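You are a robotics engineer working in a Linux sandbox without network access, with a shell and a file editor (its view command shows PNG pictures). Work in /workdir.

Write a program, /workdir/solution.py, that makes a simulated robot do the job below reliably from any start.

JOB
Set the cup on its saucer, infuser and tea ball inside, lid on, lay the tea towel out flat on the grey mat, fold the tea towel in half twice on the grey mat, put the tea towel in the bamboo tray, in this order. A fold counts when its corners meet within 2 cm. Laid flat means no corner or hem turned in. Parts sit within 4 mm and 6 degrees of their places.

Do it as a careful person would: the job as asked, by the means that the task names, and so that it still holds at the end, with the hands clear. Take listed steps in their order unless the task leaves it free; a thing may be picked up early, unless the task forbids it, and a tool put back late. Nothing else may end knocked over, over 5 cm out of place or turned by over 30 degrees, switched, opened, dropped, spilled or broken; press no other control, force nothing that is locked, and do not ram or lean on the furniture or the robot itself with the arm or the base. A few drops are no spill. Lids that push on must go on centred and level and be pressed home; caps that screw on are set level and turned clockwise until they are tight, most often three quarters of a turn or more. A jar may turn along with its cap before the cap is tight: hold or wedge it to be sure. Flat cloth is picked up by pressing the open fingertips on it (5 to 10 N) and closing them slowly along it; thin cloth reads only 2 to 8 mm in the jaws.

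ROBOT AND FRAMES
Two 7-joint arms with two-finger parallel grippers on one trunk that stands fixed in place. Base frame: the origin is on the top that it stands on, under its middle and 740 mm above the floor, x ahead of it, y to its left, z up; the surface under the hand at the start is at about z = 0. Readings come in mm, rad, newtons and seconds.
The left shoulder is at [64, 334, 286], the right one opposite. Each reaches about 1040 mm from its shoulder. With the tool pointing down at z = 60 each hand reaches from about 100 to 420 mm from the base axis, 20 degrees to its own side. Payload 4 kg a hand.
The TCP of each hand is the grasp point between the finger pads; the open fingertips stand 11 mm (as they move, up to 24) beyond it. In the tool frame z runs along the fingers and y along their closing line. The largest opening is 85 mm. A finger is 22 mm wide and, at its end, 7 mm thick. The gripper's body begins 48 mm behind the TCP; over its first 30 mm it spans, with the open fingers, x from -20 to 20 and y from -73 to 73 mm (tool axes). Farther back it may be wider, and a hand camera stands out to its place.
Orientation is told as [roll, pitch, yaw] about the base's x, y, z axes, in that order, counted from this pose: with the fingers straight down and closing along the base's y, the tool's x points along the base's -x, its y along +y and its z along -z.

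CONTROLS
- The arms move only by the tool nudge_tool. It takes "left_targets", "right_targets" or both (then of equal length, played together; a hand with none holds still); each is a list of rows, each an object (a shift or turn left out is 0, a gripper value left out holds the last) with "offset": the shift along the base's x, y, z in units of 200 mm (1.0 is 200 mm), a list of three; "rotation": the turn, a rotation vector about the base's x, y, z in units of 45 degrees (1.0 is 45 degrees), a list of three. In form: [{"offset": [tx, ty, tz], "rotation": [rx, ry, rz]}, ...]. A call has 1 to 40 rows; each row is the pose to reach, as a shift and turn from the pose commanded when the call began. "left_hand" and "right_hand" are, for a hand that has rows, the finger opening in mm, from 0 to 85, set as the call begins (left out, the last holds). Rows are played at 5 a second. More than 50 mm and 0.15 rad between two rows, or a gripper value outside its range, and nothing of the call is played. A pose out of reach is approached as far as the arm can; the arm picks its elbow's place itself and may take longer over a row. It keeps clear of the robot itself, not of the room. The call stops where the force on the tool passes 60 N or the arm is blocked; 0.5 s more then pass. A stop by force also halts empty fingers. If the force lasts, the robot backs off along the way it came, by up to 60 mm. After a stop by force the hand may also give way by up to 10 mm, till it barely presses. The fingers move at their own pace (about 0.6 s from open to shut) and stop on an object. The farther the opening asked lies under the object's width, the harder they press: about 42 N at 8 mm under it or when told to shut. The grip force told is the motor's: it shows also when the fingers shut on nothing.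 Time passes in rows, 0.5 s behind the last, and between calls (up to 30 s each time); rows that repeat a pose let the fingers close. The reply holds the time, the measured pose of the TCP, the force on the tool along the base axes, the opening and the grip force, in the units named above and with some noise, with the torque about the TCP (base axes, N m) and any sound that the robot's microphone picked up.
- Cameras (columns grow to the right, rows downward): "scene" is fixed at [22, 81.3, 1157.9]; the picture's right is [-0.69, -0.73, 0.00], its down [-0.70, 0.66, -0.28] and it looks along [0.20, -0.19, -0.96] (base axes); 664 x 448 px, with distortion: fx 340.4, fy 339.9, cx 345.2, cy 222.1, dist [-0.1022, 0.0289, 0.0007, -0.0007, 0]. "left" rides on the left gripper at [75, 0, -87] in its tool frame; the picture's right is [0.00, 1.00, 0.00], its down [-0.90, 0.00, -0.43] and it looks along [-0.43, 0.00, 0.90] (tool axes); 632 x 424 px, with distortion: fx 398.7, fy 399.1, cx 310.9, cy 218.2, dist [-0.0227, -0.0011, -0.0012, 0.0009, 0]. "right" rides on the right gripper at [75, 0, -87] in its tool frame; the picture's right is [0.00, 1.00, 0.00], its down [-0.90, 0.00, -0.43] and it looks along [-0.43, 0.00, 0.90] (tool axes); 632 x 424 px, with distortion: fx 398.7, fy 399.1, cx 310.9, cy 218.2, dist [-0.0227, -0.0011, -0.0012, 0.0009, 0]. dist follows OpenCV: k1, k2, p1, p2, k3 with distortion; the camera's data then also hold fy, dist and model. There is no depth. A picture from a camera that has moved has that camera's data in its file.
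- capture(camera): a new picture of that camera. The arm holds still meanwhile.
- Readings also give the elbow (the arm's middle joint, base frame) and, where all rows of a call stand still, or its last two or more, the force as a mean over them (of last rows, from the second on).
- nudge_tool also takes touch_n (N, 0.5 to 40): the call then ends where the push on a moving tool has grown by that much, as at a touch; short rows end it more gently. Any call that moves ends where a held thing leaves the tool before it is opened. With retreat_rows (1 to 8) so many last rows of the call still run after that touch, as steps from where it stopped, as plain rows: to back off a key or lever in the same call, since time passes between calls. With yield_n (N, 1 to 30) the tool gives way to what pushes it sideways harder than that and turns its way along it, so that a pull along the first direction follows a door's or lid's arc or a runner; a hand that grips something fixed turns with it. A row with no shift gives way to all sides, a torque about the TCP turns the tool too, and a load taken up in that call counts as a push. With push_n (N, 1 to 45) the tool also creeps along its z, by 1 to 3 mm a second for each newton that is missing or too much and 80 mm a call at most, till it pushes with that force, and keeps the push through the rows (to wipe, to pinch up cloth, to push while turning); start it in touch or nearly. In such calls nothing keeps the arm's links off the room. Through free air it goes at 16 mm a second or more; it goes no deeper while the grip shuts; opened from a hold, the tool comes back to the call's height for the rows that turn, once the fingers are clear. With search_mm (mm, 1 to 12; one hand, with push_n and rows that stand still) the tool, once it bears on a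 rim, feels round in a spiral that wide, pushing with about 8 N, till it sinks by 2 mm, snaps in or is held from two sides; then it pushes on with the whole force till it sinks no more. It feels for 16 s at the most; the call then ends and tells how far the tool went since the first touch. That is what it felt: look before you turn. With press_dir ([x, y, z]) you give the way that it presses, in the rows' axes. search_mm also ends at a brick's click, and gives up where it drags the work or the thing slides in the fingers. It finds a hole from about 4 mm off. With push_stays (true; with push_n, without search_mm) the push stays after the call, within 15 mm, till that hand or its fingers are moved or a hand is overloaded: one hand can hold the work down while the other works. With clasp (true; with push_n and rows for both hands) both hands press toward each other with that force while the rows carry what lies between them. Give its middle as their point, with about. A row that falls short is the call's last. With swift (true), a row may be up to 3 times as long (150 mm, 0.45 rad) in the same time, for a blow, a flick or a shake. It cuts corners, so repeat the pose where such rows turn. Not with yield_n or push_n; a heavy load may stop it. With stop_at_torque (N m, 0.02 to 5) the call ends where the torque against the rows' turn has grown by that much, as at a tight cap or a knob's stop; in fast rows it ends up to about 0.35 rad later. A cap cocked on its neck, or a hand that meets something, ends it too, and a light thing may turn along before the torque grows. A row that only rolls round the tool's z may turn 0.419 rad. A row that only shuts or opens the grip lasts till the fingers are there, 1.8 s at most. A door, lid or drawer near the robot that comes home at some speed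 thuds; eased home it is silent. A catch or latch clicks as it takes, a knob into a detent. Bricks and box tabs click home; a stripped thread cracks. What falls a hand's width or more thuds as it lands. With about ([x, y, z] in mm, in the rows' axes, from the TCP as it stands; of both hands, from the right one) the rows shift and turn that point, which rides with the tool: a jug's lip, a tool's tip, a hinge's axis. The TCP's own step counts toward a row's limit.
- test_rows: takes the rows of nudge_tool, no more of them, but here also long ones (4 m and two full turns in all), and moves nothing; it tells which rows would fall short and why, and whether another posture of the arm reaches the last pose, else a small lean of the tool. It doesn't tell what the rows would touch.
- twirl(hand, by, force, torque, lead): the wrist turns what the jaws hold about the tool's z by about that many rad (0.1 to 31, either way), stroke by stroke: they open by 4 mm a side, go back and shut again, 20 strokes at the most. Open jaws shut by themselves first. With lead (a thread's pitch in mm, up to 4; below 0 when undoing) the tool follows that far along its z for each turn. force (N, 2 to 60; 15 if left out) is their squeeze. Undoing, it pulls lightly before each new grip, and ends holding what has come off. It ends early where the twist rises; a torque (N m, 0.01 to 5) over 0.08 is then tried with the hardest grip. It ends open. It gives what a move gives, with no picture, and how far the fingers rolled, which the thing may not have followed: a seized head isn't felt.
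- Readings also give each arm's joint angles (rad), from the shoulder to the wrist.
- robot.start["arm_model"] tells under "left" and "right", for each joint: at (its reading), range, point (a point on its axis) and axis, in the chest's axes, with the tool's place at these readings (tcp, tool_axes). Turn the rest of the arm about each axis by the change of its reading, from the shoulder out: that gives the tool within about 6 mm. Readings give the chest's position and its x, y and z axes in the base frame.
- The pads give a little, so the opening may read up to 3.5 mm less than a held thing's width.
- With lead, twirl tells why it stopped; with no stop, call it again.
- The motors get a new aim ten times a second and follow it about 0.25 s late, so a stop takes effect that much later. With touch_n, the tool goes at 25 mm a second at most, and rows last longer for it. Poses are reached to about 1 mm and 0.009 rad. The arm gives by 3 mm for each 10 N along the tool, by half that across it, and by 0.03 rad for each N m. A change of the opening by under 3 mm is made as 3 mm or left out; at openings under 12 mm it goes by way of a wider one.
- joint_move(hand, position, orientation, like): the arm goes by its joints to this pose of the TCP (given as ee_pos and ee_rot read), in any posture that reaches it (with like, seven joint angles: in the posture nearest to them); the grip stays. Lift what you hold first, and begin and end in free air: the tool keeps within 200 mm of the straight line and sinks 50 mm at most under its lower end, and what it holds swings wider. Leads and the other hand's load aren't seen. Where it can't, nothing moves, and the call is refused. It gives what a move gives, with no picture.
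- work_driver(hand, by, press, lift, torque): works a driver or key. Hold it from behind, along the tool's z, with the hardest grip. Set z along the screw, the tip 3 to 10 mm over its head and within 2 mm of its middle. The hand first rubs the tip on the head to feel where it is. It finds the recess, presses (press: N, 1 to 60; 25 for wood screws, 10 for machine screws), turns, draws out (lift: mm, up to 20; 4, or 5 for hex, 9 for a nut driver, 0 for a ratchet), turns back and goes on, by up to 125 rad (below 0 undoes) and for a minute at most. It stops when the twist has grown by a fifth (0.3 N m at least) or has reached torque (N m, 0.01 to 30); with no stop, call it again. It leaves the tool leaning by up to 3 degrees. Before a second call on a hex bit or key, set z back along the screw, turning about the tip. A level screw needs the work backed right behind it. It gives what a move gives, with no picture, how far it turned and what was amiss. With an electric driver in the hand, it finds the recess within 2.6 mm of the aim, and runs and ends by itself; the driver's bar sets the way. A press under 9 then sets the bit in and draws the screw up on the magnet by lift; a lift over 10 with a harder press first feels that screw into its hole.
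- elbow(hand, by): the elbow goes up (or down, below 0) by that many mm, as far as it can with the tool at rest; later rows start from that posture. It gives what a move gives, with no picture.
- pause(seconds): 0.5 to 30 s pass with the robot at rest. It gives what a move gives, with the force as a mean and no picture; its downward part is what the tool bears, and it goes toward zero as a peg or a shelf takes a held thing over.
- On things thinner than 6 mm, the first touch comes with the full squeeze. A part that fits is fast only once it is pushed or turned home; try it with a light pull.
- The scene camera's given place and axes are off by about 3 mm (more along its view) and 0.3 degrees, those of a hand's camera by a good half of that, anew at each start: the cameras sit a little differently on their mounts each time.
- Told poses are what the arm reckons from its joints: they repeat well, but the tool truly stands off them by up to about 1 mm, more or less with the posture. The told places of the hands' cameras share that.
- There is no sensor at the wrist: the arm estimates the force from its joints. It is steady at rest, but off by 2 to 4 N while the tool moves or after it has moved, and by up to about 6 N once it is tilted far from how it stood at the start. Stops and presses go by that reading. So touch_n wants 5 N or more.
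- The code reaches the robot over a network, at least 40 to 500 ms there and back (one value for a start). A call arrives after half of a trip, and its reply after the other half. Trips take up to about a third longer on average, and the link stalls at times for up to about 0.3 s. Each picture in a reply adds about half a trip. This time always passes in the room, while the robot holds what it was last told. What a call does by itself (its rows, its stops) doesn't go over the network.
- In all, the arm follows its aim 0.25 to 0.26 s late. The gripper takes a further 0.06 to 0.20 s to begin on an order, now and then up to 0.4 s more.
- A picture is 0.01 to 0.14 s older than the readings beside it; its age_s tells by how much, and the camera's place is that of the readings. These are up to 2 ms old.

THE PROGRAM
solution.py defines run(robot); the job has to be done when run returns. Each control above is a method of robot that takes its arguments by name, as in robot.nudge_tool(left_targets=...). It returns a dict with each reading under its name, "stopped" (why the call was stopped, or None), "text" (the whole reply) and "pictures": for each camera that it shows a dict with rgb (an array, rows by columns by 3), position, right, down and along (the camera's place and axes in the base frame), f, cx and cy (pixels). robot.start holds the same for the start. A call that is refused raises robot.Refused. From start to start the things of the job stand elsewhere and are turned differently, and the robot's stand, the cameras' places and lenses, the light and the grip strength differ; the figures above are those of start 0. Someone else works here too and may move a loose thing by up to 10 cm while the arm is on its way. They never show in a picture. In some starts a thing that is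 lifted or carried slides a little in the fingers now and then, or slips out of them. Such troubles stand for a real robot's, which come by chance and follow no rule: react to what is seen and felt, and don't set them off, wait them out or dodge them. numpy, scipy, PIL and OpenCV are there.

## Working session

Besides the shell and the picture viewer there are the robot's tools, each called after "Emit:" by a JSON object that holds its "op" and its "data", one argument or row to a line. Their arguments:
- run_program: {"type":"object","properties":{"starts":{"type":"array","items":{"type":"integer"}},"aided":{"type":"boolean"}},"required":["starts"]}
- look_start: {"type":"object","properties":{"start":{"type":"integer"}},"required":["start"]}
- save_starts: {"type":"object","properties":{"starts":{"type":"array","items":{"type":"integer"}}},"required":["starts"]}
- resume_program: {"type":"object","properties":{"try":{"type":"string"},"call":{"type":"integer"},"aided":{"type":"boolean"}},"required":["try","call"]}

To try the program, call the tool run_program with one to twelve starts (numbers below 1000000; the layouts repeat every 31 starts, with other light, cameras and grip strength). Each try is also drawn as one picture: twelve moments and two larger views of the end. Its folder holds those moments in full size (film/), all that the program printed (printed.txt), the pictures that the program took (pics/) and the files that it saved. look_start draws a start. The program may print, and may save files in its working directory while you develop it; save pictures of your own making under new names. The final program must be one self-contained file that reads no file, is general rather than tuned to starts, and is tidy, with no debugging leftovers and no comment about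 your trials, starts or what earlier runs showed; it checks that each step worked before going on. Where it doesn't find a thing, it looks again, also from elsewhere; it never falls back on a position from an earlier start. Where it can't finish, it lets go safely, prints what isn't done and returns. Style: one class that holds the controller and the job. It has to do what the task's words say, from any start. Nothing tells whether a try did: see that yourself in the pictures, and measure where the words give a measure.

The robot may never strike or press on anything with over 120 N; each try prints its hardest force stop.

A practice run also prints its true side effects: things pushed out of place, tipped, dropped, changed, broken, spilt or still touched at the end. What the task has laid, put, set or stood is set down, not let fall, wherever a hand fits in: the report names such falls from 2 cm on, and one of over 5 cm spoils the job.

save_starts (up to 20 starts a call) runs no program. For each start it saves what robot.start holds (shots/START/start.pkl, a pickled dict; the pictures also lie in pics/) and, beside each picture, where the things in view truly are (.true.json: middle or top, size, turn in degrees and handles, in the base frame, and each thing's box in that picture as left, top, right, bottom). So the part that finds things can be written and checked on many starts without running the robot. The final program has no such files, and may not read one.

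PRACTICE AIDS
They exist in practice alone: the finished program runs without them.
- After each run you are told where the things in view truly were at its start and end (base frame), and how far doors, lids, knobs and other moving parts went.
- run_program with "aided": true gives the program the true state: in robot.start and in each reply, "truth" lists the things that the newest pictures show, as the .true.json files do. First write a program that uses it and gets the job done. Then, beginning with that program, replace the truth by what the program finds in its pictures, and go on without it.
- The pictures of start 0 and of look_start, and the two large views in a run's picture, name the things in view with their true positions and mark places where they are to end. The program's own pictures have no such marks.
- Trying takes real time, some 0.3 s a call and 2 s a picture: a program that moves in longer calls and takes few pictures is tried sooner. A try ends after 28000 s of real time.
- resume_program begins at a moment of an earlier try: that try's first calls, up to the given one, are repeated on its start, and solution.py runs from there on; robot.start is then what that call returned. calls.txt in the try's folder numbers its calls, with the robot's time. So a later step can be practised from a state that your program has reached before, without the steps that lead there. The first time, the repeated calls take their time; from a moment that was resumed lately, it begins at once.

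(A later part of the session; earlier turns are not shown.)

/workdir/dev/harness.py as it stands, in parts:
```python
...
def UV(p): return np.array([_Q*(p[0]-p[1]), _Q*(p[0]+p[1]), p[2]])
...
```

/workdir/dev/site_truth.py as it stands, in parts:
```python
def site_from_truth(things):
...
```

Emit:
{"op": "resume_program", "data": {
  "try": "011_start1",
  "call": 55,
  "aided": true
}}

```text
start 1: the program ran to its end; ended at 157 s after 5 calls; force stops 0; side effects: blue towel is still touched; picture: runs/054_start1/film.png
truly, at the start (base frame, mm): wooden saucer middle [117.0, -133.0, 8.0], turned -60.0 degrees; tall tea cup middle [160.0, 39.0, 39.0], turned 42.0 degrees; tea infuser middle [99.0, 108.0, 29.0], turned 42.0 degrees; tea ball middle [170.0, 171.0, 16.0], turned 42.0 degrees; tea cup lid middle [231.0, 103.0, 19.0], turned 42.0 degrees; tea towel middle [531.0, -667.0, 18.0], its own corners [[549.0, -780.0, 1.0], [497.0, -696.0, 3.0], [507.0, -511.0, 1.0], [498.0, -713.0, 6.0]], 20% lying open; grey mat top [300.0, -223.0, 0.0], turned 135.0 degrees; towel basket top [629.0, -344.0, 4.0], turned 134.0 degrees; bamboo tray middle [629.0, -344.0, 14.0], turned 134.0 degrees
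truly, at the end (base frame, mm): wooden saucer middle [117.0, -133.0, 8.0], turned -60.0 degrees; tall tea cup middle [160.0, 39.0, 39.0], turned 42.0 degrees; tea infuser middle [99.0, 108.0, 29.0], turned 42.0 degrees; tea ball middle [170.0, 171.0, 16.0], turned 42.0 degrees; tea cup lid middle [231.0, 103.0, 19.0], turned 42.0 degrees; tea towel middle [350.0, -202.0, 2.0], its own corners [[121.0, -220.0, 12.0], [327.0, -428.0, 5.0], [577.0, -180.0, 4.0], [373.0, 20.0, 1.0]], 98% lying open; grey mat top [300.0, -223.0, 0.0], turned 135.0 degrees; towel basket top [629.0, -344.0, 4.0], turned 134.0 degrees; bamboo tray middle [629.0, -344.0, 14.0], turned 134.0 degrees; black tray middle [164.0, 103.0, 7.0], turned 132.0 degrees
variant 1 (30, 11, 1)
[[244, -74, 13], [537, -74, 5], [538, 278, 4], [248, 276, 1]] 0.98 14.0 area 0.957 [0.82, 0.96, 0.77, 0.84]
EXC  print(w,s.width('left'),s.width('right'))
    ~~~~~~~^^^^^^^^^
  File "solution.py", line 473, in pinch
    self.check_hold()
    ~~~~~~~~~~~~~~~^^
  File "solution.py", line 477, in check_hold
    raise Trouble("the towel is not in the fingers")
<run_path>.Trouble: the towel is not in the fingers
```

```bash
cd /workdir/dev; python3 - <<'P'
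import pickle,numpy as np,cv2
exec(open('site_truth.py').read())
Q=np.sqrt(.5); UV=lambda p:np.array([Q*(p[0]-p[1]),Q*(p[0]+p[1])])
TT=pickle.load(open('truths.pkl','rb'))
for i in range(31):
    T={x['name']:x for x in TT[i]}
    c,a,d=site_from_truth(TT[i])
    b=UV(np.mean([T[n]['centre'] for n in('tall tea cup','tea ball')],0))
    print(i,'site',UV(c).round().astype(int),a,round(float(d)),'tray',UV(T['bamboo tray']['centre']).round().astype(int),int(T['bamboo tray']['yaw']),'black',b.round().astype(int),int(T['tall tea cup']['yaw'])%90,'saucer',UV(T['wooden saucer']['centre']).round().astype(int),'mat',UV(T['grey mat']['top']).round().astype(int),T['grey mat']['yaw'])
P
```

```text
0 site [412 117] -45 22 tray [728 202] 135 black [ 88 192] 46 saucer [173  -4] mat [371  55] 135.0
1 site [389 117] -45 11 tray [688 202] 134 black [ 42 191] 42 saucer [177 -11] mat [370  54] 135.0
2 site [372 123] -40 14 tray [665 207] 136 black [ 72 196] 53 saucer [170 -44] mat [370  54] 135.0
3 site [389 117] -45 22 tray [702 200] 137 black [ 84 202] 46 saucer [157   3] mat [370  54] 135.0
4 site [375 120] -40 16 tray [662 204] 136 black [ 85 188] 44 saucer [169 -32] mat [370  54] 135.0
5 site [395 117] -45 14 tray [689 192] 133 black [ 50 205] 46 saucer [180  11] mat [370  54] 135.0
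6 site [366 117] -45 21 tray [680 206] 133 black [ 60 196] 49 saucer [136 -41] mat [370  54] 135.0
7 site [366 117] -45 18 tray [660 197] 138 black [ 84 214] 48 saucer [146 -43] mat [370  54] 135.0
8 site [383 117] -45 20 tray [687 202] 136 black [ 56 182] 37 saucer [162 -13] mat [371  55] 135.0
9 site [352 120] -40 14 tray [646 197] 131 black [ 62 177] 46 saucer [143 -27] mat [371  55] 135.0
10 site [372 117] -45 22 tray [678 200] 136 black [ 70 204] 59 saucer [147 -21] mat [371  55] 135.0
11 site [389 117] -45 22 tray [708 197] 133 black [ 55 198] 34 saucer [151 -12] mat [370  54] 135.0
12 site [378 117] -45 14 tray [680 190] 135 black [ 72 208] 42 saucer [162   8] mat [370  54] 135.0
13 site [378 117] -45 22 tray [680 190] 135 black [ 75 182] 41 saucer [153 -42] mat [370  54] 135.0
14 site [378 117] -45 16 tray [680 190] 135 black [ 48 198] 45 saucer [161 -42] mat [370  54] 135.0
15 site [395 117] -45 22 tray [705 203] 137 black [ 68 193] 44 saucer [161   2] mat [371  55] 135.0
16 site [372 117] -45 22 tray [678 200] 135 black [ 78 211] 54 saucer [121  12] mat [371  55] 135.0
17 site [361 117] -45 19 tray [666 199] 134 black [ 77 204] 55 saucer [113  11] mat [370  54] 135.0
18 site [383 117] -45 22 tray [694 198] 136 black [ 69 195] 46 saucer [148 -41] mat [370  54] 135.0
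19 site [378 117] -45 13 tray [680 190] 135 black [ 54 212] 43 saucer [163   4] mat [370  54] 135.0
20 site [375 120] -45 20 tray [675 200] 131 black [ 76 203] 52 saucer [154 -41] mat [370  54] 135.0
21 site [406 117] -45 22 tray [725 192] 133 black [ 34 198] 44 saucer [161  -4] mat [370  54] 135.0
22 site [378 117] -45 22 tray [683 198] 137 black [ 69 200] 56 saucer [153 -15] mat [370  54] 135.0
23 site [389 117] -45 22 tray [711 194] 138 black [ 40 195] 34 saucer [148 -40] mat [370  54] 135.0
24 site [327 146] -40 14 tray [617 254] 133 black [ 30 229] 44 saucer [120  40] mat [320 105] 135.0
25 site [366 117] -45 21 tray [676 204] 136 black [ 76 200] 40 saucer [120  11] mat [371  55] 135.0
26 site [389 117] -45 22 tray [689 203] 132 black [ 52 191] 55 saucer [165 -44] mat [370  54] 135.0
27 site [358 120] -40 14 tray [650 196] 132 black [ 62 197] 40 saucer [148 -30] mat [371  55] 135.0
28 site [380 115] -45 13 tray [680 190] 135 black [ 48 205] 54 saucer [166 -39] mat [371  55] 135.0
29 site [369 120] -40 13 tray [663 197] 135 black [ 64 205] 56 saucer [165   0] mat [371  55] 135.0
30 site [344 117] -40 7 tray [630 190] 135 black [ 16 207] 31 saucer [148 -47] mat [320  55] 135.0
```

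```bash
cd /workdir/dev; for r in 017 019; do echo == $r; sed -n '/^def experiment/,$p' ../runs/${r}_start1/solution.py; cut -c1-170 ../runs/${r}_start1/log.txt | head -22; done; grep -h "left the\|leaves\|slip" ../runs/*/log.txt | cut -c1-200 | head
```

```text
== 017
def experiment(s):
    s.truth_site(); U,V=s.across,s.along
    c=tc(s)*[1,1,0]
    r,l=(c[0]+c[1])/2,(c[2]+c[3])/2; a=s.unit(l-r); n=-np.cross(UP,a)
    take2(s,(l-13*a,r+13*a),[s.azimuth(a)+180]*2,(0,18))
    hanglay(s,n,131,80*n)
    close(s,'right',WW(420,110),135,450)
    c=tc(s)*[1,1,0]
    r,l=(c[0]+c[1])/2,(c[2]+c[3])/2; a=s.unit(l-r); n=-np.cross(UP,a); m=(l+r)/2
    take2(s,(m+13*n,m+133*n),[s.azimuth(n)+180]*2,(-12,12))
    hanglay(s,a,161,130*a)
    p=[s.pose(h)[:3] for h in HANDS]
    close(s,'right',WW(420,170),135,300)
    tc(s)
site [388.9 117.4   0. ] -45 11.2
#1 cap scene [[244, -74, 13], [537, -74, 5], [538, 278, 4], [248, 276, 1]] 0.98 14.0
#2 t=152.2  L[394.2 263.8   8.7] tw271 [ 0. -0.] w37.6 F[-1  0  0] R[390.7 -61.2  11. ] tw221 [19.  0.] w37.6 F[-1  0  0] E[419.  -7. 636.]
#3 t=153.9  L[394.6 264.8   0.5] tw271 [ 0. -0.] w38.1 F[0 0 2] stopped in row 4 (left hand): the force 
#4 t=160.0  L[396.3 264.1   1.7] tw271 [-0.  1.] w3.2 F[ 0 -1  9]
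#5 t=161.5  R[390.7 -60.5   3.6] tw221 [18. -0.] w37.6 F[-1  0  1] E[420.   3. 630.] stopped in row 4 (right hand): the force
#6 t=167.7  R[390.8 -61.2   4.5] tw221 [18.  0.] w2.9 F[-1  0  7] E[419.   1. 632.]
#7 cap scene [[260, -74, 13], [522, -75, 5], [525, 279, 3], [266, 280, 1]] 0.9 21.0
#8 t=172.2  L[290.2 264.6 150.4] tw271 [-0.  1.] w2.9 F[-1 -1 -1] R[285.  -61.2 148.3] tw184 [18.  0.] w2.4 F[ 0 -2  1] E[ 305. -161.  705.]
#9 cap scene [[268, -73, 13], [302, -69, 13], [292, 281, 18], [268, 276, 20]] 0.12 164.0
#10 t=176.2  L[476.6 264.2   6.6] tw271 [-0.  1.] w2.9 F[-1 -1  0] R[470.5 -61.5   7.1] tw236 [18. -0.] w2.4 F[ 0 -1  0] E[467. -39. 628.]
#11 cap scene [[339, -76, 17], [342, -70, 7], [349, 283, 1], [344, 280, 5]] 0.49 21.0
#12 t=178.1  L[476.4 263.9   7.2] tw271 [-0.  1.] w30.1 F[-1 -1  0] R[470.5 -61.4   7.4] tw236 [18.  0.] w29.6 F[ 0 -1 -1] E[467. -38. 628.]
#13 t=179.4  L[476.5 263.7  67.6] tw271 [-0.  1.] w30.1 F[ 0 -1  1] R[470.4 -61.2  68. ] tw236 [18.  0.] w29.6 F[0 0 0] E[428. -93. 666.]
#14 t=182.9  L[147.9 327.8 299.7] tw180 [-0. -0.] w30.1 F[0 0 0]
#15 t=186.8  R[456.4 110.3 319.1] tw121 [-10.   0.] w85.1 F[ 0 -1  0] E[ 296. -180.  706.]
#16 cap right [[337, -76, 16], [342, -70, 6], [349, 283, 1], [344, 280, 4]] 0.5 16.0
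#17 cap scene [[337, -76, 16], [342, -70, 6], [349, 283, 1], [344, 280, 4]] 0.5 16.0
#18 t=191.3  L[356.  103.9  10.3] tw196 [-12.   0.] w38.1 F[-1 -1  0] R[475.4 100.7   9.6] tw123 [12. -0.] w37.6 F[1 0 0] E[496. -42. 612.]
#19 t=193.0  L[356.3 103.4   3.7] tw196 [-12.   0.] w38.1 F[0 0 2] stopped in row 4 (left hand): the force 
#20 t=194.6  L[356.8 103.2   4.6] tw196 [-12.   0.] w2.4 F[0 0 8]
#21 t=196.3  R[475.6 101.1   1.1] tw123 [12. -0.] w37.6 F[ 1 -1  1] E[500. -37. 607.] stopped in row 4 (right hand): the force
== 019
def experiment(s):
    s.truth_site(); U,V=s.across,s.along
    c=tc(s)*[1,1,0]
    r,l=(c[0]+c[1])/2,(c[2]+c[3])/2; a=s.unit(l-r); n=-np.cross(UP,a); m=(l+r)/2; y=s.azimuth(n)+180
    R=P(s,'right',m+133*n,y,12); L=P(s,'left',m+18*n,y,-12)
    s.go({'right':[s.shifted(R,150*UP),s.shifted(R,8*UP)],'left':[s.shifted(L,200*UP-60*n),s.shifted(L,60*UP)]},opening=36)
    shut(s,'right',R); tc(s)
    s.go({'left':s.shifted(L,8*UP)},opening=31)
    shut(s,'left',L)
    s.capture('left')
    hanglay2(s,a,161,130*a)
    close(s,'right',WW(420,170),135,300)
    s.move({'right':s.view_pose('right',WW(350,160),315-60,220,25)}); s.capture('right')
site [388.9 117.4   0. ] -45 11.2
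#1 cap scene [[337, -76, 16], [342, -70, 6], [349, 283, 1], [344, 280, 4]] 0.5 16.0
#2 t=192.2  L[360.5 103.8  61.7] tw196 [-12.   0.] w36.0 F[ 0 -1  1] R[475.4 101.6  10.1] tw123 [12. -0.] w35.5 F[0 1 0] E[494. -42. 613.]
#3 t=193.9  R[475.4 101.8   1.4] tw123 [12. -0.] w35.5 F[2 0 2] E[499. -37. 607.] stopped in row 4 (right hand): the force
#4 t=195.9  R[475.9 101.7   2.4] tw123 [12. -0.] w3.2 F[0 0 9] E[499. -38. 608.]
#5 cap scene [[351, -74, 17], [353, -69, 8], [361, 279, 1], [356, 277, 5]] 0.49 19.0
#6 t=197.7  L[361.1 104.1  10.3] tw196 [-12.   0.] w30.7 F[0 0 0]
#7 t=199.4  L[361.9 103.2   3.7] tw196 [-12.   0.] w30.7 F[ 0 -1  1] stopped in row 4 (left hand): the force 
#8 t=205.4  L[364.6 103.2   4.2] tw196 [-12.   0.] w5.1 F[ 0 -1  9]
#9 cap left [[339, -61, 19], [342, -58, 8], [350, 269, 1], [343, 262, 5]] 0.46 20.0
#10 t=209.6  L[359.6  17.9 175.1] tw204 [-12.   0.] w2.4 F[-1 -2 -1] R[473.7  15.9 180.6] tw133 [12. -0.] w3.2 F[ 1  0 -1] E[ 362. -160.  697.]
#11 cap scene [[344, -2, 11], [410, 21, 1], [385, 49, 1], [353, 42, 12]] 0.09 195.0
#12 t=214.6  L[368.4 232.4  10.9] tw184 [-12.  35.] w2.4 F[-1  0  1] R[478.4 231.8  11.4] tw114 [12. 35.] w3.2 F[ 0 -1  0] E[460. 159. 429.]
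#13 cap scene [[338, 71, 10], [411, 46, 16], [391, 66, 1], [352, 72, 1]] 0.28 32.0
#14 t=216.6  L[368.2 232.3  10.6] tw183 [-12.  35.] w17.9 F[-1  0  1] R[478.5 231.9  11.4] tw114 [12. 35.] w18.4 F[ 0 -1  0] E[460. 159. 429.]
#15 t=217.8  L[357.9 261.2  50.2] tw180 [-12.  35.] w18.4 F[0 0 0] R[489.2 259.5  52. ] tw114 [11. 34.] w18.4 F[-2 -2  0] E[455. 164. 423.]
#16 t=220.5  L[149.3 327.7 300.4] tw180 [-1.  0.] w18.4 F[-1 -2 -1]
#17 t=223.0  R[426.  170.8 171.9] tw113 [-10.  -0.] w85.1 F[ 1  1 -1] E[329. -81. 688.]
#18 cap right [[338, 71, 10], [412, 45, 16], [391, 66, 1], [352, 72, 1]] 0.3 30.0
#19 t=227.7  R[335.3 196.6  89. ] tw210 [22.  0.] w85.1 F[-1  0 -1] E[390.  83. 584.]
#20 cap right [[338, 71, 10], [412, 45, 16], [391, 66, 1], [352, 72, 1]] 0.3 30.0
real 190
#36 t=85.5  L[221.5 151.4   8.9] tw201 [-0.  0.] w41.2 F[1.1 0.9 1.1] R[536.7 161.7  26.1] tw142 [-1.  0.] w40.1 F[ 0.3  0.5 -0.2] stopped in row 1 (right hand): the held thing left the tool; the comm
```

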